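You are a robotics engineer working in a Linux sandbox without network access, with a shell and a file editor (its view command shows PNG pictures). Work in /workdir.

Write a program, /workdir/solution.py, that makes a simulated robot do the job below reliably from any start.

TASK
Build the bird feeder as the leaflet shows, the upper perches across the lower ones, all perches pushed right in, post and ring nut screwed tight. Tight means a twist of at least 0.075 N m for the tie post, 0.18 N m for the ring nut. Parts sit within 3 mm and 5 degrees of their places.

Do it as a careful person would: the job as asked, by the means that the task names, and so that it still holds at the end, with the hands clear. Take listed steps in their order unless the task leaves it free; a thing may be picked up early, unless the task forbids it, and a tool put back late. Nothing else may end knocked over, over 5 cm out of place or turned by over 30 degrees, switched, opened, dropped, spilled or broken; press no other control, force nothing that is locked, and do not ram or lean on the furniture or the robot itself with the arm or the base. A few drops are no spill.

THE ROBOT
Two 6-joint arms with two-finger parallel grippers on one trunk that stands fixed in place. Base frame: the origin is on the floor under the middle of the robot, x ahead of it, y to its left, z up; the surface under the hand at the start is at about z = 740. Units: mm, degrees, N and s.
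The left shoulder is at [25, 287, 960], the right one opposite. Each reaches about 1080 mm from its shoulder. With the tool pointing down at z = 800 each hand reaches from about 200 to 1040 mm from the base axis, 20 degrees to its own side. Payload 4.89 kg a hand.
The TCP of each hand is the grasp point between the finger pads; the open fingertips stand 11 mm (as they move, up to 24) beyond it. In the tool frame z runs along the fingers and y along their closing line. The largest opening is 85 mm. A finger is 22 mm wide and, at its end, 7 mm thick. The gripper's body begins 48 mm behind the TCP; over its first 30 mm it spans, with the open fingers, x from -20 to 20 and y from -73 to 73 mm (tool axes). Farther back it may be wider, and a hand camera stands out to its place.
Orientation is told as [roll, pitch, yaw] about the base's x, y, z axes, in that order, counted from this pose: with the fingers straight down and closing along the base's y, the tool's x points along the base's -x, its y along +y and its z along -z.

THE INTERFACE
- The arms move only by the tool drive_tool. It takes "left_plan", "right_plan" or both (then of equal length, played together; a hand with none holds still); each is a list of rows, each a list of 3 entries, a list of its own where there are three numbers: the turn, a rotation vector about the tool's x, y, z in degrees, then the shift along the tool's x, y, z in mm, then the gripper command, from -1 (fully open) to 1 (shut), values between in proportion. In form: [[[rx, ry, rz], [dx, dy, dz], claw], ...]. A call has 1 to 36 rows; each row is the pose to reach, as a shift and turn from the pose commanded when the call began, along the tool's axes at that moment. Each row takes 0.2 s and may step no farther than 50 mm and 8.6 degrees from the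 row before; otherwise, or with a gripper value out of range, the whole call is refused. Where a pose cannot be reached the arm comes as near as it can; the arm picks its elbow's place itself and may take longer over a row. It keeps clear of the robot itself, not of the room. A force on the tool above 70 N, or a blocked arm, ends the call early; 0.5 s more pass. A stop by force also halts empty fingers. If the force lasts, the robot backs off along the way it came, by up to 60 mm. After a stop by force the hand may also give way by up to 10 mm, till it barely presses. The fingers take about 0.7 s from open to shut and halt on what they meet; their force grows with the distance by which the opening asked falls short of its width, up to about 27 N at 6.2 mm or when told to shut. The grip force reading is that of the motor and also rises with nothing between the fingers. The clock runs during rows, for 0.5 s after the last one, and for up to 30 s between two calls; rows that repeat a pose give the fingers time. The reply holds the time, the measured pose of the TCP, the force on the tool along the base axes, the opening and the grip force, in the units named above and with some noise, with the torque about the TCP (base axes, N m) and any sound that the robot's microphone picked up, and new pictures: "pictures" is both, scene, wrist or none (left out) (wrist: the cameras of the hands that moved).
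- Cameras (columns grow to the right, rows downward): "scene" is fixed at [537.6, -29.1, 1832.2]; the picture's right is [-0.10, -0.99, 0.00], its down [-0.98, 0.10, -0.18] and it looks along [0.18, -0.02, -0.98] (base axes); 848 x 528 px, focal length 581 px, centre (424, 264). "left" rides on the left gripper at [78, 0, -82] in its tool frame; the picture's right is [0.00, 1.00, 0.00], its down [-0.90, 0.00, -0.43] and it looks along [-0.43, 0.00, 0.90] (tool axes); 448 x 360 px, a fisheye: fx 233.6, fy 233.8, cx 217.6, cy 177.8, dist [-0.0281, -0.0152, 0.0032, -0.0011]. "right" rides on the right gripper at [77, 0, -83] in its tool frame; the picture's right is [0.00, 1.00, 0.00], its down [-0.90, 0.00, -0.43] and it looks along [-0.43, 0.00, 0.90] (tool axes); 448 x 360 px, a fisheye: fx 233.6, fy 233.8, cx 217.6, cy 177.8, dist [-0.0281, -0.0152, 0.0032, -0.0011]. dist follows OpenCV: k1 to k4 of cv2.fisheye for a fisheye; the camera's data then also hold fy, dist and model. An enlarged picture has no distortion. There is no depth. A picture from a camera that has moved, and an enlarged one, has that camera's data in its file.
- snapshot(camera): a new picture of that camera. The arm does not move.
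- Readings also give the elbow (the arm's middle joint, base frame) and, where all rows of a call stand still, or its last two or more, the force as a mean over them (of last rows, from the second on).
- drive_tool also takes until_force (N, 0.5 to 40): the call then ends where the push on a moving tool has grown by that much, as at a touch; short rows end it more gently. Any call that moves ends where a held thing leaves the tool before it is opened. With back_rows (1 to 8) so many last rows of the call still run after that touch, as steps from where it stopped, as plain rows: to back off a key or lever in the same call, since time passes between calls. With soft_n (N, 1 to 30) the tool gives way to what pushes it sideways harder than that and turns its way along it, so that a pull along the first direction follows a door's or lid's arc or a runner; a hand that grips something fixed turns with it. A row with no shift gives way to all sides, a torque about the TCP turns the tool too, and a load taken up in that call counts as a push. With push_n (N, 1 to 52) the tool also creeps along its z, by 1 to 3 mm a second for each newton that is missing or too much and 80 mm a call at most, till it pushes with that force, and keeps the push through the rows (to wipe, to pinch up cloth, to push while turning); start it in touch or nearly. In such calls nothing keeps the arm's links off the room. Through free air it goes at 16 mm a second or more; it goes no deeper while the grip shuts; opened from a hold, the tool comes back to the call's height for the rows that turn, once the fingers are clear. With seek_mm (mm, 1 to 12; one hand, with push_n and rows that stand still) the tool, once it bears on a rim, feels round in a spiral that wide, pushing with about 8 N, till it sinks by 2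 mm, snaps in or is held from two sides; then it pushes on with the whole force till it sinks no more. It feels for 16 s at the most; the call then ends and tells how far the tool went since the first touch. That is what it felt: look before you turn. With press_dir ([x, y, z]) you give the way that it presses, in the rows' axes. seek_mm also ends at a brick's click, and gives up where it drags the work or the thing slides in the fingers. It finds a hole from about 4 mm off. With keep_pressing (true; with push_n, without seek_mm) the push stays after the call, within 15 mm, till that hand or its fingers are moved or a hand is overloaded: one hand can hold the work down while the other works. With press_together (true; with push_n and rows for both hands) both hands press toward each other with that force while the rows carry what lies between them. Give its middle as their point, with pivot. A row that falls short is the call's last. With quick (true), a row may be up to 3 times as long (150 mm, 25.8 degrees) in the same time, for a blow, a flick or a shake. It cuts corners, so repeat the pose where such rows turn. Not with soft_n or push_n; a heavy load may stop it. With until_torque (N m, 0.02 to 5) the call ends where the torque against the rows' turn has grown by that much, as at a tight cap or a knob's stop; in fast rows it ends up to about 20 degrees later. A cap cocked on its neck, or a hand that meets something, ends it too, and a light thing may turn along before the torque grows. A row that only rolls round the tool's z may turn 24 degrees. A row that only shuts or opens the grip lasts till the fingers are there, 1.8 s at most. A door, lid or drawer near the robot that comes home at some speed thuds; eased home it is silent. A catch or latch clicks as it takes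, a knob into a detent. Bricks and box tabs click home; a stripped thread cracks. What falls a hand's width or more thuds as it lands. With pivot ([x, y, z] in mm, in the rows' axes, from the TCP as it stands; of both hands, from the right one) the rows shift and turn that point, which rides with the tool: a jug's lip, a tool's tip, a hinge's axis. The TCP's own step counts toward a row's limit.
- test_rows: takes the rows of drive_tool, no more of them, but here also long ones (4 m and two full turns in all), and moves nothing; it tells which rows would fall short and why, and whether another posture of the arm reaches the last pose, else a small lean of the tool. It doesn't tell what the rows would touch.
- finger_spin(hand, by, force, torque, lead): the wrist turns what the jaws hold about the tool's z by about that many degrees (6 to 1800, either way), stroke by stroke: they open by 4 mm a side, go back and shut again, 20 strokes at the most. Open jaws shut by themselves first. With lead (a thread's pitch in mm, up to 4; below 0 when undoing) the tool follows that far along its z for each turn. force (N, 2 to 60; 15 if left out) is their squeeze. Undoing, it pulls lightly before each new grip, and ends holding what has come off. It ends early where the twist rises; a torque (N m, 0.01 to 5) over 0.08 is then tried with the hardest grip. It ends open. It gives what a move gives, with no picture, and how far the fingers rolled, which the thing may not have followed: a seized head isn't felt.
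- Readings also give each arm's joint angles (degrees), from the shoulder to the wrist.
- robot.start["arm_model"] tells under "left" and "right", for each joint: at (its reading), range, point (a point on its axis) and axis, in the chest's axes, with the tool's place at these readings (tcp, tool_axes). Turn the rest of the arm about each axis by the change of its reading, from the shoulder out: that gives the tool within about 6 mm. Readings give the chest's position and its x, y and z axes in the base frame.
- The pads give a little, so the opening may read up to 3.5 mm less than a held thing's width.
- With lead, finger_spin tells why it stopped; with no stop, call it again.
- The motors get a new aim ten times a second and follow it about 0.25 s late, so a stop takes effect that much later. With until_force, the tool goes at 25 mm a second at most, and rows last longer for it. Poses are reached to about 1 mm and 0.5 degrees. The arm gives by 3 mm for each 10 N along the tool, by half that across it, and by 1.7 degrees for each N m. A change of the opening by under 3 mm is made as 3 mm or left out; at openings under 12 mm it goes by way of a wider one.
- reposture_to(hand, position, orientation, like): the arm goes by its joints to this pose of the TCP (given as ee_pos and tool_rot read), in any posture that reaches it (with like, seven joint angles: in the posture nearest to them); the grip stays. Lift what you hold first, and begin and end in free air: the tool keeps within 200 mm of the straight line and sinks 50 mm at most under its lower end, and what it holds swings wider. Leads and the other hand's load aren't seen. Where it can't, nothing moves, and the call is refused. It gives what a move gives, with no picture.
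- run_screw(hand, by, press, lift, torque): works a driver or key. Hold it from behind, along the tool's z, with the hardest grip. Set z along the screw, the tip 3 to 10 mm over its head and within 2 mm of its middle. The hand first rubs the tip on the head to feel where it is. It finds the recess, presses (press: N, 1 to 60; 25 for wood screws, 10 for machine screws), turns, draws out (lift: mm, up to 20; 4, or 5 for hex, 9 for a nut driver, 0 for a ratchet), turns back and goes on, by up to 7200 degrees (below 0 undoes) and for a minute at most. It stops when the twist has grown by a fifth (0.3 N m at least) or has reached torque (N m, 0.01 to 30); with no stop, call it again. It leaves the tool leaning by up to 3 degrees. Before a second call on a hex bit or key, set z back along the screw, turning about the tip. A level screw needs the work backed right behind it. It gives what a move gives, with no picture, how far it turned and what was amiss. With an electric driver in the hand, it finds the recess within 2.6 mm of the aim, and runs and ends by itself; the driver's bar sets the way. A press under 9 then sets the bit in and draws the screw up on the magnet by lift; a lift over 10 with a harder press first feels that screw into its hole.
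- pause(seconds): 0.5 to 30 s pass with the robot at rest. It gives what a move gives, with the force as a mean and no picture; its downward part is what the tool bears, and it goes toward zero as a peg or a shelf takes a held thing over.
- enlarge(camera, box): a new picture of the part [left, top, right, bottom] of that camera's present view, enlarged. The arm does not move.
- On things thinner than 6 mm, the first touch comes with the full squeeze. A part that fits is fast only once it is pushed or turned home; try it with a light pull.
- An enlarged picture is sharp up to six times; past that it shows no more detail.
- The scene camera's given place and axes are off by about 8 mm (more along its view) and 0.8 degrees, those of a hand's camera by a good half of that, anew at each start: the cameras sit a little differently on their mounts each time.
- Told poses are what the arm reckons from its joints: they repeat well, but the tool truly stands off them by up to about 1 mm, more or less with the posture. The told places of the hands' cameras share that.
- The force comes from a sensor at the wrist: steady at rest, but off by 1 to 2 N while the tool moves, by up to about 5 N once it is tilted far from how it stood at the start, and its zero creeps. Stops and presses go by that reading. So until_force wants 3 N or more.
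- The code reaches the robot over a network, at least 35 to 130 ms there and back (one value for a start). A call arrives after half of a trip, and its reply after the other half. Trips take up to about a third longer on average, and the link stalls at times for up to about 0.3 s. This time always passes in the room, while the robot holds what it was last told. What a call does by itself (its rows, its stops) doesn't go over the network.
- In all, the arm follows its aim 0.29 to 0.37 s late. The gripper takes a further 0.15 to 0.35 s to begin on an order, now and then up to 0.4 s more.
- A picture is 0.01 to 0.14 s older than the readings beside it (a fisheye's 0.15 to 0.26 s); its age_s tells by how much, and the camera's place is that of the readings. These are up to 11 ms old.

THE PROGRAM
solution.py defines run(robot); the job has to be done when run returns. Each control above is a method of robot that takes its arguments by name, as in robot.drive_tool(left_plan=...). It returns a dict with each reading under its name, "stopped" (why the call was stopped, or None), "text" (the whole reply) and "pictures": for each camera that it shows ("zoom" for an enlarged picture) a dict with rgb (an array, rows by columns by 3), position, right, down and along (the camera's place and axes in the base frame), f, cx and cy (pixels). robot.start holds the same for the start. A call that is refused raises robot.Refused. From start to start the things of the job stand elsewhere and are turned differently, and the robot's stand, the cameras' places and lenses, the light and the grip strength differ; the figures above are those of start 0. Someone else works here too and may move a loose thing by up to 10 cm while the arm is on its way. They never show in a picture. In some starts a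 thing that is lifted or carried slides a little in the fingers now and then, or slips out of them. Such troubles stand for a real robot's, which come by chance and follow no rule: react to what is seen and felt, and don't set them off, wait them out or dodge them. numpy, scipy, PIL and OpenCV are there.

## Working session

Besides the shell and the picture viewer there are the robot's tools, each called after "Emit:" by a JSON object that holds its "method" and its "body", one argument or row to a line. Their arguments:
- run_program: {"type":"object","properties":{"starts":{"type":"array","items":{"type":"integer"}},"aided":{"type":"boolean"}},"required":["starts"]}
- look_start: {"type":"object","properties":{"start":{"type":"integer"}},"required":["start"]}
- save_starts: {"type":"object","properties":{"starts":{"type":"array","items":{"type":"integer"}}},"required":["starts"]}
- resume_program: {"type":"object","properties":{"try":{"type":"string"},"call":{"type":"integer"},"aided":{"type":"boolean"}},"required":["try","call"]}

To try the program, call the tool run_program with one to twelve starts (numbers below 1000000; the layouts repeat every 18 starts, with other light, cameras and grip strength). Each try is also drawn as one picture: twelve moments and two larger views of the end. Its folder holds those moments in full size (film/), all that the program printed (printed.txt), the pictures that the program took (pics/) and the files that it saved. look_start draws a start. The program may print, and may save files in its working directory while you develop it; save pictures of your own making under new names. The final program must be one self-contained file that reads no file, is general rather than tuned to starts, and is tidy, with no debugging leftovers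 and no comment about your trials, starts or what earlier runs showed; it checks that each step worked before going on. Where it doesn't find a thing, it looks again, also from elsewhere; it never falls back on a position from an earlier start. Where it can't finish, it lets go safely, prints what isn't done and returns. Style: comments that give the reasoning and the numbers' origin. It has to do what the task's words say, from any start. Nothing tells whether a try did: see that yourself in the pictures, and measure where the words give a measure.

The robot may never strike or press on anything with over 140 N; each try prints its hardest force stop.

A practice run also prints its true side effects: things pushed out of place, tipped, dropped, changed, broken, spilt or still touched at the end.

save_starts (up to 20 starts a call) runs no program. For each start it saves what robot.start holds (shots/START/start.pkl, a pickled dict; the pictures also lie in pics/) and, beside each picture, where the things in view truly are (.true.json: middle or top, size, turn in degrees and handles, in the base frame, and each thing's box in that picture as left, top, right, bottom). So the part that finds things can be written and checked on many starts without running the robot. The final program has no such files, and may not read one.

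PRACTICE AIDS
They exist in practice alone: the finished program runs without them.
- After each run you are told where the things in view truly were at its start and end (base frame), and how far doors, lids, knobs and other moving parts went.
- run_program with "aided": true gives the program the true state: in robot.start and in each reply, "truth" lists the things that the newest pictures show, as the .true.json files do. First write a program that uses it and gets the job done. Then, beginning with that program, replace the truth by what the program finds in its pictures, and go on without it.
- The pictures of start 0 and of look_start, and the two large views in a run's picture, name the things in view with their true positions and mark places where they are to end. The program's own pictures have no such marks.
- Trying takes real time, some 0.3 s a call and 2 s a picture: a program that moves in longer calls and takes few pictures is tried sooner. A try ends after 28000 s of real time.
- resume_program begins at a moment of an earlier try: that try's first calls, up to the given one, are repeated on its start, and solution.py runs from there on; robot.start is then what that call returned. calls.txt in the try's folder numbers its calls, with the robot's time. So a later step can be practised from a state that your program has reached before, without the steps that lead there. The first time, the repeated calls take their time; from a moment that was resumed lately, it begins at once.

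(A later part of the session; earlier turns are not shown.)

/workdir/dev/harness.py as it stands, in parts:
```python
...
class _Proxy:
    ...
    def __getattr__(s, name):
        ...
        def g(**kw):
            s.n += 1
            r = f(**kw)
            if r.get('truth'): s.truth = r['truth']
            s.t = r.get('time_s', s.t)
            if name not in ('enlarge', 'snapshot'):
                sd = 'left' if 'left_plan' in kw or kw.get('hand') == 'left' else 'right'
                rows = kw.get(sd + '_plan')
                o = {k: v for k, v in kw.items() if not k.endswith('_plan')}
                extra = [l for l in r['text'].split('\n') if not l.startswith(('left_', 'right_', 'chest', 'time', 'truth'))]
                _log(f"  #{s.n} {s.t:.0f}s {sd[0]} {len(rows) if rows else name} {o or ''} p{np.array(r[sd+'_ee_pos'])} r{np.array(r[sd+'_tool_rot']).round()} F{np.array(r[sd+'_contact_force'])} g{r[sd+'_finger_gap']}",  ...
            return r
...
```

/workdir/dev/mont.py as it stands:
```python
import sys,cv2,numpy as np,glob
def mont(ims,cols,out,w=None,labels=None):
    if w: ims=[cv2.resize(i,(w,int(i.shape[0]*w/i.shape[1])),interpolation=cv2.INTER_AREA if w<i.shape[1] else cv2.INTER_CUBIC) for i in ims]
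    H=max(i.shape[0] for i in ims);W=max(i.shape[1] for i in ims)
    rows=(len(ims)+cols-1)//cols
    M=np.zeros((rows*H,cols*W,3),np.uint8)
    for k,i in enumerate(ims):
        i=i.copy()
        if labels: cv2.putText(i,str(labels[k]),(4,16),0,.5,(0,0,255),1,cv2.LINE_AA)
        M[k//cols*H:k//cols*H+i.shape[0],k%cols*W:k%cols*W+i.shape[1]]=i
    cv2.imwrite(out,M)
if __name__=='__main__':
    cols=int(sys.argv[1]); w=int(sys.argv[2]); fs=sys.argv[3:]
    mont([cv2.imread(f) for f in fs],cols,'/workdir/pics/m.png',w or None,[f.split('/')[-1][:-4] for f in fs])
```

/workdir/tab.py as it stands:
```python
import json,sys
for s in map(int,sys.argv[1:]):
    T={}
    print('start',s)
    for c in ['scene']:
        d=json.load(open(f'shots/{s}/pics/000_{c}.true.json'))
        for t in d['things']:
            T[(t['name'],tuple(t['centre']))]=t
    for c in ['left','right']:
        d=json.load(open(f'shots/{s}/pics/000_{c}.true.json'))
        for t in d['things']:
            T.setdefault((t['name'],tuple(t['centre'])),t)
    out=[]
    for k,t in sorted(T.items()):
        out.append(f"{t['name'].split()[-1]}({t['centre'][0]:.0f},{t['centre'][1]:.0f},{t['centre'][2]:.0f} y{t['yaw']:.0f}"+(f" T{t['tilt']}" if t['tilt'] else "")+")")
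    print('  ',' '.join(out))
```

```bash
cd /workdir && cat src/f_bench.py
```

```text
# ----------------------------------------------------------------- the bench
# What lies where, and the moves that every step is made of.

def level(T):
    """A pose with its lean taken out."""
    return pose(rot(Z * np.degrees(np.arctan2(T[1, 0], T[0, 0]))), T[:3, 3])


def parking(arm):
    """Before the table, out of the scene camera's view of it."""
    return pose(DOWN, [350, 400 * arm.side, 980])


def farness(tools, target):
    """A cost for tool poses: 1 for each 100 mm or 60 degrees from a target."""
    cosine = (np.einsum("...ij,ij", tools[..., :3, :3], target[:3, :3]) - 1) / 2
    return norm(tools[..., :3, 3] - target[:3, 3], axis=-1) / 100 + np.degrees(np.arccos(np.clip(cosine, -1, 1))) / 60


class Bench:
    def __init__(self, robot):
        self.robot = robot
        self.left, self.right = self.arms = Arm(robot, LEFT), Arm(robot, RIGHT)
        self.things, self.dish, self.table = [], None, None
        self.scene_fix = np.eye(4)  # from the scene camera's told place to its true one
        self.steadying = None  # the arm that holds the feeder

    def other(self, arm):
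        return self.right if arm is self.left else self.left

    def built(self, kind=None):
        return [thing for thing in self.things if thing.home is not None and kind in (None, thing.kind)]

    def loose(self, kind):
        held = [arm.load for arm in self.arms]
        return [thing for thing in self.things if thing.kind is kind and thing.home is None and thing not in held]

    def cradles(self):
        return [Thing(CRADLE, level(perch.pose)) for perch in self.loose(PERCH) if perch.lowest > RACK_TOP - 3.5]

    def set_feeder(self, dish_pose):
        for thing in self.built():
            thing.pose = dish_pose @ thing.home

    def room(self, arm, without=(), more=()):
        """The obstacles for an arm. Unless it holds the feeder, the other arm is parked before this one moves."""
        other = self.other(arm)
        clouds = [thing.cloud for thing in self.things + self.cradles() if thing is not arm.load and thing not in without]
        clouds.append(arm_cloud(other.side, other.tool if other is self.steadying else parking(other), other.gap))
        return Room(clouds + list(more), self.table.wall)

    def travel(self, arm, target):
        other = self.other(arm)
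        if other is not self.steadying and not other.is_at(parking(other), 15):
            clouds = [arm_cloud(arm.side, arm.tool, arm.gap)]
            other.follow(route(other, parking(other), self.room(other, more=clouds), 0))
        if not arm.is_at(target, 2):
            arm.follow(route(arm, target, self.room(arm), self.table.front if target[0, 3] > 400 else 0))

    # -- looking from above

    def mosaic(self):
        """The scene camera's view, enlarged four times over in sixteen tiles."""
        height, width = np.array(self.robot.start["pictures"]["scene"]["rgb"].shape[:2]) // 4
        tiles = [[self.robot.enlarge(camera="scene", box=[int(b) for b in (width * i, height * j, width * (i + 1), height * (j + 1))])
                  ["pictures"]["zoom"] for i in range(4)] for j in range(4)]
        told = Picture.told({**tiles[0][0], "rgb": np.vstack([np.hstack([tile["rgb"] for tile in row]) for row in tiles])})
        return told.seen_from(self.scene_fix @ told.camera)

    def first_look(self):
        """Finds the dish, the table and the parts, and learns how the three cameras really sit."""
        for arm in self.arms:
            # Nothing is known yet, so the hands go back no lower than they are.
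            arm.move(shift(Z * max(arm.tool[2, 3] - 980, 0)) @ parking(arm), 40)
            arm.move(parking(arm), 40)
        picture = self.mosaic()
        fits = find(picture, DISH, 1, [], lambda point, margin: 450 < point[0] < 1300 and abs(point[1]) < 700)
        if not fits:
            raise Trouble("the dish is not to be seen")
        self.dish = Thing(DISH, level(fits[0].pose))
        self.dish.pose[2, 3], self.dish.home = TABLE, np.eye(4)
        picture = self.fix_scene(picture, fits[0].pose)
        self.things, self.table = [self.dish], Table(picture, self.dish.middle)
        self.seek(picture, [LEAFLET, POST])
        seen = self.dish.pose
        places = [self.calibrate(arm) for arm in self.arms]
        self.dish.pose = level(places[0] @ motion(six(inv(places[0]) @ places[1]) / 2))
        picture = self.fix_scene(picture, seen)
        self.things, self.table = [self.dish], Table(picture, self.dish.middle)
        self.seek(picture, KINDS)

    def fix_scene(self, picture, seen):
        """Moves the scene camera so that the dish, seen at one pose, comes to lie where it is known to be."""
        # The camera's turn is told to about a degree; one dish shows its lean no better, so most of it is a shift.
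        start = shift(self.dish.middle - apply(seen, DISH.shape.middle)) @ self.dish.pose
        start[:3, 3] = seen[:3, 3]
        near = picture.around(apply(seen, DISH.shape.middle), 130)
        fit = locate(near, DISH.shape, start, shift(seen[:3, 3]), [3, 3, 12, .5, .5, 1.5])
        change = self.dish.pose @ inv(fit.pose)
        self.scene_fix = change @ self.scene_fix
        return picture.seen_from(change @ picture.camera)

    def seek(self, picture, kinds):
        """Looks in a picture for those parts of the given kinds that are not accounted for."""
        for kind in kinds:
            for sought in (HOLDER, POST) if kind is POST else (kind,):
                wanted = kind.count - sum(thing.kind is kind for thing in self.things)
                known = [(thing.kind.shape, thing.pose) for thing in self.things + self.cradles()]
                for fit in find(picture, sought, wanted, known, self.table.holds) if wanted else ():
                    self.things += [Thing(kind, fit.pose)] + [Thing(HOLDER, fit.pose)] * (sought is HOLDER)

    def survey(self):
        """Looks over the table again: keeps what is where it was, and seeks the rest."""
        for arm in self.arms:
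            self.travel(arm, parking(arm))
        picture = self.mosaic()
        members = [(thing.kind.shape, thing.home) for thing in self.built() if not thing.kind.shape.clear]
        feeder = Kind("feeder", 1, "green", Shape(members=members), turns(Z, 1), [Z], [])
        near = picture.around(apply(self.dish.pose, feeder.shape.middle), feeder.shape.radius + 30)
        fit = locate(near, feeder.shape, self.dish.pose, shift(self.dish.pose[:3, 3]), [5, 5, 2, .2, .2, 3], tries=10, keep=2)
        if fit.score < LIKELY:
            fit = max(find(picture, feeder, 1, [], self.table.holds) + [fit], key=lambda fit: fit.score)
        if fit.score < .2:
            raise Trouble("the feeder is not to be seen")
        self.set_feeder(level(fit.pose))
        for thing in [thing for kind in KINDS for thing in self.loose(kind)]:
            fit = self.refit(picture.around(thing.middle, thing.kind.shape.radius + 25), thing, [3, 3, 3, 2, 2, 2])
            if fit.score > LIKELY + .06:
                thing.pose = fit.pose
            else:
                self.things = [t for t in self.things if t is not thing and not (thing.kind is POST and t.kind is HOLDER)]
        self.seek(picture, KINDS)

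    # -- looking with a hand's camera

    def calibrate(self, arm):
        """Views the dish from five sides. The mount is right if all views agree; returns the dish's pose."""
        room, middle, views = self.room(arm), self.dish.middle, []
        for yaw, tilt, roll in itertools.product(range(-100, 101, 25), (-15, 0, 20), (-20, 0, 20)):
            R = rot(Z * yaw) @ rot(X * roll) @ rot(-Y * tilt) @ DOWN
            tool = pose(R, middle - R @ apply(arm.camera, Z * 270))
            q = joints_for(arm.side, tool)
            if not np.isnan(q[0]) and min(room.hand_slack(tool, hand_boxes(0, WIDEST), 40), room.arm_slack(forward(arm.side, q)[1], 40)) > 39:
                views.append(tool)
        if len(views) < 5:
            raise Trouble(f"the {arm.name} arm cannot view the dish")
        views, chosen = np.array(views), [min(views, key=lambda tool: farness(tool, pose(DOWN, middle)))]
        while len(chosen) < 5:
            chosen.append(views[np.min([farness(views, tool) for tool in chosen], axis=0).argmax()])
        seen, dish = [], self.dish.pose
        for tool in sorted(chosen, key=lambda tool: joints_for(arm.side, tool)[5]):
            self.travel(arm, tool)
            doubt = 5 if seen else 14
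            picture = arm.picture(dish[:3, 3], 100 + 2 * doubt)
            fit = locate(picture, DISH.shape, dish, shift(dish[:3, 3]), [doubt, doubt, 6, 1, 1, 1.5], [arm.hand])
            if fit.score < LIKELY:
                raise Trouble("the dish is not where it was")
            dish = fit.pose
            seen.append((arm.tool, dish))
        flat = level(dish)
        flat[2, 3] = TABLE

        def errors(x):
            # Told poses are good to about half a mm and 0.15 degrees, the mounts to 6 mm and 0.6 degrees.
            apart = [six(inv(flat @ motion(x[6:])) @ about(tool, motion(x[:6])) @ T) / [.5, .5, .5, .15, .15, .15] for tool, T in seen]
            return np.r_[np.ravel(apart), x[:6] / [6, 6, 6, .6, .6, .6], x[8:11] / [.5, .1, .1]]

        solved = least_squares(errors, np.zeros(12))
        if np.abs(solved.fun).max() > 6:
            raise Trouble(f"the {arm.name} camera's views of the dish disagree")
        arm.mount = motion(solved.x[:6]) @ arm.mount
        return flat @ motion(solved.x[6:])

    def refit(self, picture, thing, sigma, frame=None, hands=()):
        """The Fit of a thing near its known pose, leaving out what other things and the hands hide."""
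        shape, sight = thing.kind.shape, unit(thing.middle - picture.eye)
        blockers = [arm.hand for arm in hands]
        for other in self.things:
            aside = norm(np.cross(other.middle - thing.middle, sight))
            if other is not thing and not other.kind.shape.clear and aside < other.kind.shape.radius + shape.radius:
                blockers.append((other.kind.shape, other.pose))
        return locate(picture, shape, thing.pose, shift(thing.middle) if frame is None else frame, sigma, blockers, tries=16, keep=3)

    def look_at_part(self, arm, thing):
        """Measures a loose part and its neighbours from nearby."""
        kind, radius = thing.kind, thing.kind.shape.radius
        picture = arm.picture(thing.middle, radius + 15)
        fit = self.refit(picture, thing, [4, 4, 4, 4, 4, 4], hands=[arm])
        if len(kind.ups) > 2 and (radius < 30 or fit.score < SURE):
            # From above, a small part's ways of lying are easily mixed up.
            known = [(other.kind.shape, other.pose) for other in self.things if other is not thing]
            rival = recognise(picture, kind, kind.ups, thing.middle, known + [arm.hand])
            if rival and rival.merit > fit.score - .05 and not near_alike(kind, rival.pose, fit.pose, 3, 6):
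                before, thing.pose = thing.pose, rival.pose
                fit = max(fit, self.refit(picture, thing, [2] * 6, hands=[arm]), key=lambda fit: fit.score)
                thing.pose = before
        if fit.score < LIKELY:
            self.things.remove(thing)
            raise Trouble(f"a {kind.name} is not where it was")
        change, thing.pose = fit.pose @ inv(thing.pose), fit.pose
        neighbours = [other for k in KINDS[2:] for other in self.loose(k) if other is not thing
                      and norm(other.middle - thing.middle) < min(radius, 45) + other.kind.shape.radius + 35]
        if kind is POST:
            for holder in self.loose(HOLDER):
                holder.pose = change @ holder.pose
        elif neighbours:
            picture = arm.picture(thing.middle, 120)
            for other in neighbours:
                fit = self.refit(picture, other, [3, 3, 3, 2, 2, 2], hands=[arm])
                if fit.score > LIKELY and fit.count > 150:
                    other.pose = fit.pose

    def look_at_feeder(self, arm, member, doubt, spot=None, radius=None):
        """Measures one of the feeder's parts (or just a spot of it), and moves the rest along."""
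        spot = member.middle if spot is None else spot
        picture = arm.picture(spot, (radius or member.kind.shape.radius) + 2 * doubt)
        hands = [arm] + [other for other in self.arms if other is self.steadying and other is not arm]
        fit = self.refit(picture, member, [doubt, doubt, 1.5, .4, .4, .7 * doubt], shift(spot), hands)
        if fit.score > LIKELY - .05:
            self.set_feeder(fit.pose @ inv(member.home))
        return fit.score > LIKELY - .05

    def look_at_load(self, arm, spot=None, radius=None):
        """Measures how the held part sits. The pads fix it along their closing line, and against all turns but one."""
        thing = arm.load
        picture = arm.picture(thing.middle if spot is None else apply(thing.pose, spot), (radius or thing.kind.shape.radius) + 6)
        for sigma in ([1.5, .7, 1.5, .7, 2, .7], [5, 1, 5, 3, 9, 3]):
            fit = self.refit(picture, thing, sigma, arm.tool @ shift(Z * 12), [arm])
            if fit.score > SURE - .07:
                break
        if fit.score < LIKELY - .05:
            raise Trouble(f"the {thing.kind.name} does not sit in the hand as it did")
        thing.pose, arm.hold = fit.pose, inv(arm.tool) @ fit.pose

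    # -- taking and letting go

    def close_on(self, arm, tool, width):
        """From the standoff, goes in and shuts the jaws."""
        arm.grip(width + OPEN)
        arm.move(tool @ shift(-Z * STANDOFF))
        arm.move(tool @ shift(-Z * 40))
        if arm.feel(tool, 5, 4) > 2.5:
            arm.move(tool @ shift(-Z * STANDOFF))
            raise Trouble("a finger met something on its way in")
        arm.grip(0)
        # The pads give, so the opening may read up to 3.5 mm under the width.
        if not width - 4.5 < arm.gap < width + 2:
            self.let_go(arm)
            raise Trouble(f"the jaws shut to {arm.gap:.0f} mm on a part of {width:.0f} mm")

    def let_go(self, arm):
        arm.load = None
        arm.grip(min(arm.gap + OPEN + 1, WIDEST))
        if self.steadying is arm:
            self.steadying = None
        arm.move(arm.tool @ shift(-Z * STANDOFF), 12)

    def reach_for(self, arm, plan_for, look):
        """Goes to the standoff of a plan, looks, and plans again, until what it sees from there bears the plan out."""
        plan = plan_for(None)
        for looks in range(4):
            if plan is None:
                break
            standoff = plan[2][0] @ shift(-Z * STANDOFF)
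            if looks and farness(arm.tool, standoff) < .4:
                self.close_on(arm, plan[2][0], plan[1])
                return plan
            arm.grip(plan[1] + OPEN)
            self.travel(arm, standoff)
            look()
            plan = plan_for(lambda tools: farness(tools, arm.tool @ shift(Z * STANDOFF)) * (1 + looks))
        raise Trouble("there is no safe way to take hold")

    def lying_site(self, arm, thing, extra=None):
        variants = [thing.pose @ S for S in thing.kind.alike]
        lift = [shift(Z * up) for up in (0, 20, 45)]
        return Site(variants, lift, self.room(arm, [thing]), np.clip(thing.lowest, TABLE, TRAY), extra)

    def pick(self, arm, thing, site):
        """Takes a loose part with a grasp that also suits the site it is to go to."""
        def plan_for(extra):
            return choose(arm.side, grasps_of(thing.kind), [self.lying_site(arm, thing, extra), site])

        self.reach_for(arm, plan_for, lambda: self.look_at_part(arm, thing))
        arm.load, arm.hold, arm.width = thing, inv(arm.tool) @ thing.pose, arm.gap
        arm.move(shift(Z * 45) @ arm.tool, 8)

    def hold_feeder(self, arm, member, grasps, way, more=(), extra=None):
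        """Takes hold of one of the feeder's parts, in a way that allows the given motions (a function of the dish's pose)."""
        def plan_for(nearness):
            cost = (lambda tools: sum(f(tools) for f in (extra, nearness) if f))
            moved = self.built() if len(way(self.dish.pose)) > 1 else [member]
            site = Site([member.pose @ S for S in member.kind.alike], way(self.dish.pose), self.room(arm, moved, more), TABLE, cost)
            return choose(arm.side, grasps, [site])

        def look():
            if not self.look_at_feeder(arm, self.dish, 3):
                raise Trouble("the feeder is not where it was")

        self.reach_for(arm, plan_for, look)
        self.steadying = arm
```

```bash
cd /workdir && cat src/g_job.py; python3 tab.py 0
```

```text
# ------------------------------------------------------------------- the job
# Places are in the dish's axes, as the parts' sizes stack up.

POST_TOP = 250


def from_above(height, width):
    """The one grasp that can spin a round part: along its axis, with the fingertips at that height on it."""
    return np.array([pose(DOWN, Z * (height + fingertip(width)))]), np.array([width]), np.zeros(1)


POST_GRASP, NUT_GRASP = from_above(166, 13), from_above(3, 24)


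class Job(Bench):
    def move_feeder(self, arm, member, grasps, place, yaw, lift):
        """Carries the feeder, just off the table, to a place and a heading."""
        def way(dish):
            swing = (yaw - six(level(dish))[5] + 180) % 360 - 180
            shares = np.linspace(0, 1, 7)
            moves = [shift(share * (np.r_[place, 0] - dish[:3, 3] * [1, 1, 0])) @ about(shift(dish[:3, 3]), turn(Z * swing * share))
                     for share in shares]
            return [np.eye(4)] + [shift(Z * lift) @ move for move in moves] + moves[-1:]

        self.hold_feeder(arm, member, grasps, way)
        hold, poses = inv(arm.tool) @ self.dish.pose, [move @ arm.tool for move in way(self.dish.pose)]
        try:
            arm.move(poses[1], 3)
            arm.follow([A @ motion(six(inv(A) @ B) * share) for A, B in zip(poses[1:-2], poses[2:-1]) for share in np.arange(1, 7) / 6])
        finally:
            arm.feel(shift(Z * (poses[0][2, 3] - 1 - arm.tool[2, 3])) @ arm.tool, 4, 2)
            self.set_feeder(level(arm.tool @ hold))
            self.let_go(arm)
        if not self.look_at_feeder(arm, self.dish, 3):
            raise Trouble("the feeder is not where it was set down")

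    def set_dish(self):
        """Step 1. The dish goes to bare table, square to the robot, as near to both arms as there is room for."""
        table = self.table
        points = np.vstack([thing.cloud for thing in self.things if thing is not self.dish])
        grid = block(table.xs, table.ys, (0,))[:, :2].reshape(len(table.xs), -1, 2)
        own = np.abs(apply(inv(self.dish.pose), np.insert(grid, 2, TABLE, axis=2))[..., :2]).max(2) < 80
        bare = (table.bare | own) & (grid[..., 0] > table.front + 5)
        free = cv2.distanceTransform(bare.astype(np.uint8), cv2.DIST_L2, 5) * 4
        apart = cKDTree(points[::5, :2]).query(grid, distance_upper_bound=160)[0]
        reach = np.maximum(*(norm(grid - PAN[:2] * [1, side], axis=2) for side in (LEFT, RIGHT)))
        # Its corners sweep a circle of 95 mm when it is turned; parts that are left beside it need room for a finger.
        cost = reach + 8 * np.maximum(105 - np.minimum(free, apart), 0) + 1.5 * np.maximum(140 - apart, 0)
        cost += .1 * norm(grid - self.dish.pose[:2, 3], axis=2)
        place = grid[np.unravel_index(cost.argmin(), cost.shape)]
        passed = cKDTree(np.linspace(self.dish.pose[:2, 3], place, 20)).query(points[:, :2])[0] < 100
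        lift = points[passed, 2].max(initial=TRAY) + 5 - TABLE
        arm = self.left if self.dish.pose[1, 3] > 0 else self.right
        self.move_feeder(arm, self.dish, grasps_of(DISH), place, round(six(self.dish.pose)[5] / 90) * 90, lift)

    def face(self, direction, side):
        """Turns the feeder by its post until a direction, given in the dish's axes, points at an arm's side."""
        yaw = 90 * side - np.degrees(np.arctan2(direction[1], direction[0]))
        if angle(self.dish.pose[:3, :3] @ direction, Y * side) > 12:
            arm = self.left if self.dish.pose[1, 3] > 0 else self.right
            self.move_feeder(arm, self.built(POST)[0], POST_GRASP, self.dish.pose[:2, 3], yaw, 4)

    def steady(self, arm, members, more=()):
        """Has an arm hold the feeder by one of the given parts, from its own side."""
        def lean(tools):
            return 3 * np.maximum(.6 + arm.side * tools[:, 1, 2], 0)

        if self.steadying is not arm:
            plans = [(choose(arm.side, grasps_of(member.kind), [Site([member.pose @ S for S in member.kind.alike], [np.eye(4)],
                                                                     self.room(arm, [member], more), TABLE, lean)]), member) for member in members]
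            plans = [(plan[0], k) for k, (plan, _) in enumerate(plans) if plan]
            if not plans:
                raise Trouble("there is no way to hold the feeder")
            member = members[min(plans)[1]]
            self.hold_feeder(arm, member, grasps_of(member.kind), lambda dish: [np.eye(4)], more, lean)

    def bring(self, kind, homes, out, clear, arms):
        """Fetches a part and brings it clear mm out from its home; returns the arm and the home it took."""
        homes = [home @ S for home in homes for S in kind.alike]

        def site(arm):
            way = [shift(self.dish.pose[:3, :3] @ out * d) for d in np.linspace(0, clear, int(clear / 30) + 2)]
            return Site([self.dish.pose @ home for home in homes], way, self.room(arm))

        holding = [arm for arm in self.arms if arm.load]
        if not holding:
            best = (np.inf,)
            for arm in arms:
                goal = site(arm)
                for thing in self.loose(kind):
                    plan = choose(arm.side, grasps_of(kind), [self.lying_site(arm, thing), goal], best[0] - .3)
                    best = (plan[0], arm, thing, goal) if plan else best
            if np.isinf(best[0]):
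                raise Trouble(f"no {kind.name} can be taken")
            self.pick(*best[1:])
            holding = [best[1]]
        arm = holding[0]
        plan = choose(arm.side, (inv(arm.hold)[None], np.array([arm.width]), np.zeros(1)), [site(arm)])
        if plan is None:
            raise Trouble(f"the {kind.name} cannot be fitted as it is held")
        home = homes[plan[3][0]]
        self.travel(arm, self.aim(arm, home, out * clear))
        return arm, home

    def aim(self, arm, home, offset):
        """The tool's pose that has the held part at an offset from its home."""
        return self.dish.pose @ shift(offset) @ home @ inv(arm.hold)

    def built_in(self, arm, home):
        thing = arm.load
        thing.home = home
        self.let_go(arm)
        thing.pose = self.dish.pose @ home
        return thing

    def put_on(self, kind, homes, host, entry, gate, arms, seat=0):
        """Lowers a part onto the feeder. entry, gate: heights over home where it passes the post's tip, and meets its host."""
        arm, home = self.bring(kind, homes, Z, entry + 15, arms)
        self.look_at_load(arm)
        if not self.look_at_feeder(arm, self.dish, 3):
            raise Trouble("the feeder is not where it was")
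        arm.move(self.aim(arm, home, Z * (entry + 5)))
        if entry > gate:
            post = self.built(POST)[0]
            self.look_at_feeder(arm, post, 1.5, apply(post.pose, Z * 215), 30)
            arm.move(self.aim(arm, home, Z * (entry + 4)))
            if arm.feel(self.aim(arm, home, Z * (gate + 5)), 5, 4) > 2:
                raise Trouble(f"the {kind.name} caught on the post")
        for k in range(4):
            self.look_at_load(arm)
            self.look_at_feeder(arm, host, 1.5)
            arm.move(self.aim(arm, home, Z * (gate + 3)))
            left = arm.feel(self.aim(arm, home, Z * -2), 8, 1.2) - 2
            if left < seat + 1.2:
                return arm, self.built_in(arm, home)
            arm.move(self.aim(arm, home, Z * (gate + 5)), 5)
        raise Trouble(f"the {kind.name} does not go home")

    def spin(self, arm, thing, grasp, torque):
        def plan_for(nearness):
            site = Site([thing.pose @ S for S in thing.kind.alike], [np.eye(4), turn(Z * 0)], self.room(arm, [thing]), TABLE,
                        lambda tools: np.abs(joints_for(arm.side, tools)[:, 5]) / 30)
            return choose(arm.side, grasp, [site])

        self.reach_for(arm, plan_for, lambda: self.look_at_feeder(arm, self.dish, 2))
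        for _ in range(4):
            reply = arm.read(self.robot.finger_spin(hand=arm.name, by=1800, force=20, torque=torque, lead=1))
            if reply["stopped"]:
                break
        self.let_go(arm)

    def fit_post(self):
        """Step 2."""
        home = shift(Z * 16)
        self.steady(self.left, [self.dish], [apply(self.dish.pose @ home, POST.shape.skin)])
        if not self.built(POST):
            self.put_on(POST, [home], self.dish, 12, 12, [self.right], seat=5)
        self.spin(self.right, self.built(POST)[0], POST_GRASP, .11)
        self.let_go(self.left)

    def fit_collar(self, storey):
        """Steps 3 and 7."""
        if storey == 0:
            homes, host = [shift(Z * 18) @ turn(Z * a) for a in (0, 90)], self.dish
        else:
            host = self.built(COLLAR)[0]
            homes = [shift(Z * 88) @ host.home @ turn(Z * 90)]
        self.put_on(COLLAR, homes, host, POST_TOP - homes[0][2, 3], 8, self.arms)

    def open_side(self, kind, storey, side):
        """The collar of a storey, and the axes (x outward) of a slotted wall of it that still lacks a part of this kind."""
        collar = self.built(COLLAR)[storey]
        walls = [collar.home @ S for S in COLLAR.alike]
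        walls = [W for W in walls if not any(norm(thing.home[:3, 3] - apply(W, [45, 0, 30])) < 35 for thing in self.built(kind))]
        wall = max(walls, key=lambda W: side * (self.dish.pose @ W)[1, 0])
        self.face(wall[:3, 0], side)
        return collar, wall

    def fit_port(self, storey):
        """Steps 4 and 8."""
        collar, wall = self.open_side(PORT, storey, LEFT)
        self.put_on(PORT, [wall @ shift([33.17, 0, 41.55])], collar, 28, 28, [self.left])

    def fit_perch(self, storey):
        """Steps 5 and 9."""
        collar, wall = self.open_side(PERCH, storey, RIGHT)
        out = wall[:3, 0]
        self.steady(self.left, [collar])
        arm, home = self.bring(PERCH, [wall @ shift([48.7, 0, 18])], out, 30, [self.right])
        for k in range(3):
            self.look_at_load(arm)
            self.look_at_feeder(arm, collar, 1.5)
            arm.move(self.aim(arm, home, out * 21))
        for d in (17, 14, 11, 8, 5, 3, 1, 0, -1, -2, -3, -4, -6):
            arm.drive([self.aim(arm, home, out * d)] * 3)
            print("perch", d, "at", apply(inv(self.dish.pose @ home), arm.load.pose[:3, 3]), arm.force)
            if norm(arm.force) > 45:
                break
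        self.built_in(arm, home)
        self.let_go(self.left)

    def fit_tube(self, storey):
        """Steps 6 and 10."""
        host = self.built(COLLAR)[storey]
        home = shift(Z * 56) @ host.home
        self.put_on(TUBE, [home], host, POST_TOP - home[2, 3], 8, self.arms)

    def fit_roof(self):
        """Step 11."""
        self.put_on(ROOF, [shift(Z * 195)], self.built(POST)[0], POST_TOP - 195, 7, self.arms[::-1])

    def fit_washer(self):
        """Step 12."""
        self.put_on(WASHER, [shift(Z * 231)], self.built(ROOF)[0], POST_TOP - 231, POST_TOP - 231, self.arms[::-1])

    def fit_nut(self):
        """Step 13."""
        if not self.built(NUT):
            self.put_on(NUT, [shift(Z * 240)], self.built(ROOF)[0], 10, 10, self.arms[::-1], seat=7)
        self.steady(self.left, self.built(COLLAR) + self.built(TUBE))
        self.spin(self.right, self.built(NUT)[0], NUT_GRASP, .25)
        self.let_go(self.left)

    def steps(self):
        steps = [("look over the table", self.first_look), ("dish", self.set_dish), ("tie post", self.fit_post)]
        for storey, name in enumerate(("lower", "upper")):
            for part, step, count in (("collar", self.fit_collar, 1), ("port", self.fit_port, 2),
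                                      ("perch", self.fit_perch, 2), ("tube", self.fit_tube, 1)):
                steps += [(f"{name} {part}", partial(step, storey))] * count
        return steps + [("roof", self.fit_roof), ("washer", self.fit_washer), ("ring nut", self.fit_nut)]
start 0
   roof(940,-343,765 y176 T13) port(680,87,754 y24) port(700,375,763 y79) port(715,118,752 y38 T90) port(783,351,763 y136) perch(661,-253,762 y-85) perch(703,-249,762 y-85) perch(745,-245,762 y-85) perch(787,-241,762 y-85) collar(874,362,781 y66) collar(881,211,781 y-30) washer(766,-360,753 y-103) dish(792,3,754 y-99) tube(754,194,769 y-92) tube(772,281,769 y72) post(776,-402,866 y-85)
```

View /workdir/start0/pics/000_scene.png

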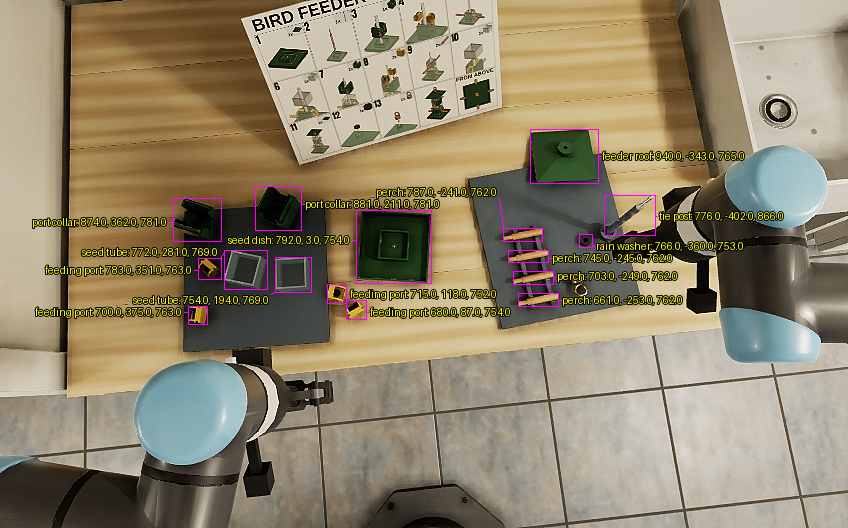

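```bash
cd /workdir && sed -i "s/if not l.startswith(('left_', 'right_', 'chest', 'time', 'truth'))/if l.strip() and not l.startswith(('left_', 'right_', 'chest', 'time', 'truth')) and 'joints allow' not in l/" dev/harness.py && sed -E 's/(left|right) joints allow.*//' runs/012_start0/log.txt | cut -c1-210 | sed -n '1,200p' | grep -v "recognised" | tail -75
```

```text
  #45 fit dish 0.58 n931 at [793.5   2.7 754.1] moved [ 0.3 -0.3  0.  -0.1 -0.1  0.1] vs truth [ 1.5 -0.3  0.1] 0.2s
  plan L 1.6 z[ 0. -0. -1.] x[-1.   0.2 -0. ] 0.0s
  #46 96s l 1  p[792.6   3.  834.5] r[  0.   0. -10.] F[-0.4  0.9  0. ] g67.2 
  #47 97s l 2  p[793.6   2.9 835.6] r[ 0.  0. -9.] F[-0.9  0.   0. ] g67.2 
  #48 98s l 2  p[793.4   2.7 811. ] r[  0.   0. -10.] F[0.1 0.1 0.5] g67.2 
  #49 102s l 13 {'until_force': 5} p[793.2   3.  770.4] r[ 0.  0. -9.] F[-0.5 -0.6  0.3] g67.2 
  #50 104s l 1  p[793.2   3.1 770.5] r[ 0.  0. -9.] F[-0.7 -0.3  2.5] g56.0 
  #51 106s l 8  p[793.6   2.9 784.7] r[ 0.  0. -9.] F[-0.2  0.6 -3.7] g56.0 
  #52 114s l 36  p[799.6 -16.  784. ] r[-0. -0.  0.] F[-1.2  0.6 -3.8] g56.0 
  #53 115s l 1  p[799.9 -15.2 785. ] r[ 0. -0.  0.] F[-1.4  0.6 -3.5] g56.0 
  #54 118s l 10 {'until_force': 4} p[799.2 -15.6 770.2] r[ 0. -0.  0.] F[-0.6  0.2  0.6] g56.0 
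  #55 119s l 1  p[799.4 -15.7 769.5] r[ 0. -0.  0.] F[-0.4 -0.5  0.3] g68.9 
  #56 122s l 9  p[798.9 -15.6 834.4] r[ 0. -0.  0.] F[ 0.1  0.1 -0.3] g68.9 
  #57 fit dish 0.56 n949 at [799.5 -16.4 754.3] moved [-0.1 -0.5  0.5 -0.1 -0.  -0. ] vs truth [ 0.5 -0.4  0.3] 0.2s
=== 2 tie post call 57 real 136s
  plan L 3.2 z[-0.  -0.5 -0.9] x[ 0.   0.9 -0.5] 0.0s
  plan L 3.2 z[-0.  -0.5 -0.9] x[ 0.   0.9 -0.5] 0.0s
  #58 123s l 1  p[799.  -15.6 834.3] r[ 0. -0.  0.] F[-0.1  0.2 -0.4] g68.9 
  #59 128s l 22  p[799.7  30.5 831. ] r[ -0. -30. -90.] F[ 1.8  2.5 -0.5] g68.9 
  #60 fit dish 0.54 n1043 at [799.8 -15.9 754.2] moved [ 0.3  0.6 -0.   0.  -0.  -0. ] vs truth [0.8 0.1 0.2] 0.2s
  plan L 3.2 z[-0.  -0.5 -0.9] x[ 0.   0.9 -0.5] 0.0s
  #61 130s l 1  p[799.7  30.5 831.2] r[ -0. -30. -90.] F[ 1.3  2.3 -0.8] g68.9 
  #62 131s l 2  p[799.7  31.3 830.3] r[ -0. -30. -90.] F[ 1.8  2.2 -0.3] g68.9 
  #63 132s l 2  p[800.2  18.2 809.7] r[  0. -30. -90.] F[ 1.8  2.9 -0.3] g68.9 
  #64 135s l 13 {'until_force': 5} p[799.5  -1.6 774.1] r[ -0. -30. -90.] F[ 2.   2.9 -0.9] g68.9 
  #65 137s l 1  p[799.5  -1.5 774.2] r[ -0. -30. -90.] F[ 2.2  3.2 -0.6] g56.0 
  plan R 1.9 z[ 0.7 -0.2 -0.7] x[-0.7  0.2 -0.7] z[ 0.   0.7 -0.7] x[-0.  -0.7 -0.7] 0.2s
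  plan R 1.9 z[ 0.7 -0.2 -0.7] x[-0.7  0.2 -0.7] z[ 0.   0.7 -0.7] x[-0.  -0.7 -0.7] 0.2s
  #66 140s r 1  p[ 349.2 -399.3  979.7] r[ 0. -0. -0.] F[ 0.1 -0.3 -0.4] g24.1 
  #67 145s r 18  p[ 723.9 -388.7  918.8] r[ -0. -45. -15.] F[-1.2 -2.2  0.2] g24.1 
  #68 fit post 0.54 n176 at [ 777.7 -402.2  862.7] moved [ 1.3  0.5 -0.   0.7  1.1  0. ] vs truth [ 1.7 -0.2 -3.3] 0.1s
  plan R 1.9 z[ 0.7 -0.2 -0.7] x[-0.7  0.2 -0.7] z[ 0.   0.7 -0.7] x[-0.  -0.7 -0.7] 0.1s
  #69 146s r 1  p[ 723.9 -388.8  918.9] r[ -0. -45. -15.] F[-1.5 -2.1  0.3] g24.1 
  #70 147s r 2  p[ 727.2 -388.7  920. ] r[  0. -44. -15.] F[-1.6 -2.1 -0.2] g24.1 
  #71 148s r 2  p[ 742.8 -393.4  902.3] r[  0. -44. -15.] F[-1.4 -2.7 -0.1] g24.1 
  #72 152s r 13 {'until_force': 5} p[ 770.2 -400.7  874.2] r[  0. -44. -15.] F[-1.8 -2.4  0.4] g24.1 
  #73 153s r 1  p[ 770.2 -400.7  874.3] r[  0. -44. -15.] F[-1.7 -2.8  0.5] g12.9 
  #74 156s r 9  p[ 770.5 -400.7  918.8] r[  0. -44. -15.] F[-1.4 -2.8 -1.8] g12.9 
  plan R 0.3 z[ 0.   0.7 -0.7] x[ 0.  -0.7 -0.7] 0.0s
  #75 164s r 35  p[800.5 -23.6 912.3] r[ -0. -45.  90.] F[-0.4  0.1 -2.2] g12.9 
  #76 fit post 0.47 n173 at [800.5 -15.4 901. ] moved [-0.3 -0.4 -0.   0.  -1.2 -0. ] vs truth [ 0.5  2.6 -3. ] 0.1s
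  #77 fit dish 0.41 n727 at [799.4 -15.3 753.6] moved [-0.5  0.6 -0.7  0.   0.1 -0.2] vs truth [ 0.4  0.7 -0.4] 0.2s
  #78 166s r 2  p[799.6 -23.3 901.2] r[  1. -44.  89.] F[-0.2  1.  -1.3] g12.9 
  #79 fit post 0.52 n173 at [799.6 -15.6 889.8] moved [ 0.  -0.1 -0.2  0.  -0.2 -0. ] vs truth [-0.4  1.4 -3.2] 0.1s
  #80 fit dish 0.44 n784 at [799.3 -15.5 753.5] moved [-0.  -0.2 -0.1 -0.   0.   0. ] vs truth [ 0.3  0.5 -0.5] 0.2s
  #81 167s r 2  p[799.6 -23.2 899. ] r[ -0. -44.  90.] F[-0.4  0.7 -1.8] g12.9 
  #82 170s r 17 {'until_force': 8} p[800.2 -23.4 893.5] r[ -0. -44.  90.] F[-0.1  0.4  1.1] g12.9 
  #83 172s r 3  p[799.  -23.2 900.7] r[ -0. -44.  90.] F[-0.1  1.1 -2.5] g12.9 
  #84 fit post 0.51 n173 at [799.1 -15.7 889.4] moved [ 0.1  0.  -0.2  0.1 -0.2 -0.1] vs truth [ 0.1  2.3 -2.6] 0.2s
  #85 fit dish 0.46 n779 at [799.4 -14.9 753.6] moved [ 0.1  0.6  0.1  0.1 -0.  -0. ] vs truth [-0.6  0.1 -0.4] 0.2s
  #86 173s r 2  p[799.2 -22.2 898.1] r[  1. -44.  89.] F[ 0.3  0.6 -1.9] g12.9 
  #87 176s r 16 {'until_force': 8} p[799.9 -23.1 890.6] r[  0. -44.  90.] F[ 0.1  0.5 -1.7] g12.9 
  #88 178s r 6  p[799.7 -21.7 901. ] r[ -0. -43.  90.] F[ 0.2  0.6 -2.7] g12.9 
  #89 fit post 0.47 n173 at [799.8 -14.1 889.9] moved [-0.2 -0.  -0.   0.1 -1.2 -0.1] vs truth [-0.2  1.9 -3.1] 0.1s
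  #90 fit dish 0.43 n782 at [799.8 -14.3 753.4] moved [ 0.4  0.5 -0.1 -0.1  0.  -0.1] vs truth [-0.2  0.7 -0.6] 0.2s
  #91 180s r 2  p[799.8 -21.5 898.5] r[  1. -42.  89.] F[ 0.   0.7 -2.2] g12.9 
  #92 183s r 17 {'until_force': 8} p[799.8 -21.6 893.4] r[  1. -42.  89.] F[-0.1  1.4 -0.6] g12.9 
  #93 184s r 3  p[799.9 -21.6 900.8] r[  0. -43.  90.] F[-0.4  0.4 -2.2] g12.9 
  #94 fit post 0.46 n173 at [800.  -14.3 889.5] moved [ 0.1  0.  -0.1 -0.1 -0.   0.1] vs truth [-0.   1.7 -2.5] 0.1s
  #95 fit dish 0.45 n772 at [799.7 -14.  753.4] moved [-0.1  0.4 -0.   0.  -0.  -0. ] vs truth [-0.3  1.  -0.6] 0.2s
  #96 186s r 2  p[799.9 -21.4 898.1] r[  0. -42.  90.] F[ 0.   0.5 -2. ] g12.9 
  #97 189s r 16 {'until_force': 8} p[800.7 -21.5 893.5] r[  0. -42.  89.] F[0.  0.4 0.2] g12.9 
  #98 190s r 3  p[799.5 -21.3 900.6] r[  0. -42.  89.] F[ 0.1  1.  -2.6] g12.9 
Traceback (most recent call last):
  File "solution.py", line 1711, in run
    else: step()
          ~~~~^^
  File "solution.py", line 1531, in fit_post
    self.put_on(POST, [home], self.dish, 12, 12, [self.right], seat=5)
    ~~~~~~~~~~~^^^^^^^^^^^^^^^^^^^^^^^^^^^^^^^^^^^^^^^^^^^^^^^^^^^^^^^
  File "solution.py", line 1511, in put_on
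    raise Trouble(f"the {kind.name} does not go home")
<run_path>.Trouble: the post does not go home

mounts [[-8.49, -3.28, -1.03, 0.39, -0.47, 0.02], [0.73, -0.57, -3.5, 0.2, -0.16, 0.05]]
```

```bash
cd /workdir && ls runs/012_start0 runs/012_start0/fits; cat dev/mock.py; cat dev/lab.py
```

```text
runs/012_start0:
calls.txt
ck0.pkl
ck1.pkl
ck2.pkl
film
film.png
fits
log.txt
pics
printed.txt
solution.py

runs/012_start0/fits:
0022_dish.jpg
0022_dish.pkl
0024_dish.jpg
0024_dish.pkl
0026_dish.jpg
0026_dish.pkl
0028_dish.jpg
0028_dish.pkl
0030_dish.jpg
0030_dish.pkl
0033_dish.jpg
0033_dish.pkl
0035_dish.jpg
0035_dish.pkl
0037_dish.jpg
0037_dish.pkl
0039_dish.jpg
0039_dish.pkl
0041_dish.jpg
0041_dish.pkl
0045_dish.jpg
0045_dish.pkl
0057_dish.jpg
0057_dish.pkl
0060_dish.jpg
0060_dish.pkl
0068_post.jpg
0068_post.pkl
0076_post.jpg
0076_post.pkl
0077_dish.jpg
0077_dish.pkl
0079_post.jpg
0079_post.pkl
0080_dish.jpg
0080_dish.pkl
0084_post.jpg
0084_post.pkl
0085_dish.jpg
0085_dish.pkl
0089_post.jpg
0089_post.pkl
0090_dish.jpg
0090_dish.pkl
0094_post.jpg
0094_post.pkl
0095_dish.jpg
0095_dish.pkl
"""planning only: a kinematic robot and perfect looks"""
from lab import *
import traceback
K={k.name:k for k in KINDS}; K['holder']=POST
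class Rob:
    class Refused(Exception): pass
    def __init__(s,n):
        s.start=pickle.load(open(f'../shots/{n}/start.pkl','rb')); s.rep={k:v for k,v in s.start.items() if k!='pictures'}; s.rows=0; s.calls=0
    def drive_tool(s,**kw):
        nm='left' if 'left_plan' in kw else 'right'; sd=1 if nm=='left' else -1; s.calls+=1
        T0=pose(Rotation.from_euler('xyz',s.rep[nm+'_tool_rot'],degrees=True).as_matrix()@DOWN,s.rep[nm+'_ee_pos']); P=T0
        for r,d,c in kw[nm+'_plan']:
            T=T0@pose(rot(r),d); D=six(inv(P)@T); s.rows+=1
            assert norm(D[:3])<=50 and norm(D[3:])<=8.6,D
            P=T
            if np.isnan(joints_for(sd,T)[0]): s.out=getattr(s,'out',0)+1
        g=(1-c)*42.5
        s.rep.update({nm+'_ee_pos':T[:3,3],nm+'_tool_rot':Rotation.from_matrix(T[:3,:3]@DOWN).as_euler('xyz',degrees=True),nm+'_finger_gap':g if g>0 else s.w[nm],'stopped':None})
        return dict(s.rep)
    def finger_spin(s,**k): return {**s.rep,'stopped':'x'}
class M(Job):
    def first_look(s):
        for arm in s.arms: arm.move(parking(arm),40)
        F=pickle.load(open(f'../data/found{s.n}.pkl','rb')); s.things=[Thing(K[nm],T) for nm,T in F]
        s.things+=[Thing(HOLDER,T) for nm,T in F if nm=='holder']
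        s.dish=s.things[0]; s.dish.pose=level(s.dish.pose); s.dish.pose[2,3]=740; s.dish.home=np.eye(4)
        s.table=Table(scene(s.n).seen_from(pickle.load(open('../data/poses.pkl','rb'))[s.n][0]),s.dish.middle)
    def look_at_part(s,*a): pass
    def look_at_feeder(s,*a): return True
    def look_at_load(s,*a): pass
    def close_on(s,arm,tool,width): s.robot.w[arm.name]=width; Job.close_on(s,arm,tool,width)
_choose=choose; last=[None]
def choose(side,grasps,sites,limit=np.inf):
    p=_choose(side,grasps,sites,limit)
    if p: costs.append(('LR'[side<0],p[0],len(sites),[round(angle(T[:3,2],-Z)) for T in p[2]]))
    return p
import lab; lab.choose=choose
import builtins
for n in map(int,sys.argv[1:]):
    r=Rob(n); r.w={}; j=M(r); j.n=n; line=[]; t00=time.time()
    for name,step in j.steps():
        costs=[]; t0=time.time(); pr=builtins.print; builtins.print=lambda *a,**k:None
        try: step()
        except Trouble as e: line.append(f'{name}: {e}'); break
        finally: builtins.print=pr
        c=[x for x in costs if x[2]==2][-1:] or costs[-1:]
        w=max([x[1] for x in costs if x[2]==1],default=0)
        if c: line.append(f"{name.split()[-1][:3]}{c[0][0]}{c[0][1]:.0f}/{w:.0f}@{'>'.join(map(str,c[0][3]))}"+(f'({time.time()-t0:.0f}s)' if time.time()-t0>12 else ''))
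    print(n,j.dish.pose[:2,3].round(),*line,f'calls {r.calls} rows {r.rows} out {getattr(r,"out",0)} {time.time()-t00:.0f}s',flush=True)
"""offline helpers on top of the real sources"""
import sys,pickle,inspect,glob,json,time,os
sys.path.insert(0,'/workdir/dev')
from mont import mont
for _f in sorted(glob.glob('/workdir/src/[a-y]_*.py')): exec(compile(open(_f).read(),_f,'exec'))
np.set_printoptions(precision=2,suppress=True,linewidth=200)
def draw(p,items,scale=2,g=.6):
    im=((p.rgb[:,:,::-1]/255.)**g*255).astype(np.uint8)
    im=cv2.resize(im,None,fx=scale,fy=scale,interpolation=cv2.INTER_CUBIC if scale>1 else cv2.INTER_AREA)
    for k,(sh,T,*bl) in enumerate(items):
        for x,y in p.lines(sh,T,*bl)[1]:
            cv2.circle(im,(int(((x+.5)*scale-.5)*16),int(((y+.5)*scale-.5)*16)),12,[(0,0,255),(255,0,255),(255,255,0)][k%3],-1,cv2.LINE_AA,4)
    return im
def lines5(p,shape,T,blockers=()):
    eye=apply(inv(T),p.eye); P,xy,ac,l=p.lines(shape,T,blockers)
    allp=apply(T,shape.points+shape.radii[:,None]*unit(np.cross(shape.directions,shape.points-eye)))
    return P,xy,ac,l,cKDTree(allp).query(P)[1]
def defaults(fn): return {k:float(v.default) for k,v in inspect.signature(fn).parameters.items()}
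def shapefit(fn,par,free,pics,Ts,iters=(4,3,3,2,2,2),view_sigma=(.5,.5,.5,.3,.3,.3),blockers=None):
    par=dict(par); T0=[T.copy() for T in Ts]; Ts=list(Ts); n=len(free); m=len(pics); p0=np.array([par[k] for k in free])
    for r in iters:
        sh=fn(**par); D=[]
        for k in free:
            s2=fn(**{**par,k:par[k]+.004})
            f=lambda s:np.c_[s.points,s.radii,np.abs(s.directions)]
            dist,j=cKDTree(f(s2)).query(f(sh))
            D.append(np.where(dist[:,None]<.02,np.c_[s2.points[j]-sh.points,s2.radii[j]-sh.radii]/.004,0))
        D=np.array(D).reshape(n,len(sh.points),4); Js=[];O=[];S=[]
        for v,(p,T) in enumerate(zip(pics,Ts)):
            P,xy,ac,l,idx=lines5(p,sh,T,blockers[v] if blockers else ()); o,s=p.edges_near(xy,ac,r)
            J=np.zeros((len(o),n+6*m)); J[:,n+6*v:n+6*v+6]=np.c_[l,np.radians(np.cross(P-T[:3,3],l))]
            side=unit(np.cross(sh.directions[idx]@T[:3,:3].T,P-p.eye))
            J[:,:n]=np.einsum('knj,nj->nk',D[:,idx,:3],l@T[:3,:3])+D[:,idx,3].T*(side*l).sum(1)[:,None]
            Js.append(J);O.append(o);S.append(s)
        J=np.vstack(Js);o=np.concatenate(O);s=np.concatenate(S)
        pr=np.r_[np.full(n,1.),np.tile(1/np.array(view_sigma)**2,m)]
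        cur=np.r_[np.array([par[k] for k in free])-p0,np.concatenate([np.r_[T[:3,3]-A[:3,3],six(T@inv(A))[3:]] for T,A in zip(Ts,T0)])]
        d=np.zeros(J.shape[1])
        for it in range(5):
            w=s**2/(1+((o-J@d)/(r*.3))**2)**2
            H=J.T@(J*w[:,None])+np.diag(pr)
            # a common pose offset is free
            C=np.kron(np.ones((m,m))/m,np.diag(1/np.array(view_sigma)**2))*.995
            H[n:,n:]-=C; g=pr*cur; g[n:]-=C@cur[n:]
            d=np.linalg.solve(H,J.T@(w*o)-g)
        for i,k in enumerate(free): par[k]+=d[i]
        Ts=[about(shift(T[:3,3]),motion(d[n+6*v:n+6*v+6]))@T for v,T in enumerate(Ts)]
    sd=np.sqrt(np.diag(np.linalg.inv(H)))
    print(' '.join(f'{k}={par[k]:.2f}({sd[i]:.2f})' for i,k in enumerate(free)),'score',np.mean(s*np.exp(-o**2)))
    return par,Ts
M0={'left':motion(np.array([-2.65,7.33,3.43,-0.43,-0.38,-0.15])),'right':motion(np.array([-0.41,1.68,-3.71,0.03,-0.16,-0.18]))}
def logpics(run,ids):
    L=pickle.load(open(f'/workdir/runs/{run}/log.pkl','rb')); out=[]
    for i in ids:
        p=Picture.told(L[i]['pic']); out.append(p.seen_from(p.camera@M0[L[i]['cam']]))
    return out
def truth(n): 
    T={}
    for c in ['scene','left','right']:
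        for t in json.load(open(f'/workdir/shots/{n}/pics/000_{c}.true.json'))['things']: T.setdefault((t['name'],tuple(t['centre'])),t)
    return list(T.values())
def scene(n): return Picture.told(pickle.load(open(f'/workdir/data/scene{n}.pkl','rb'))['mosaic'])
```

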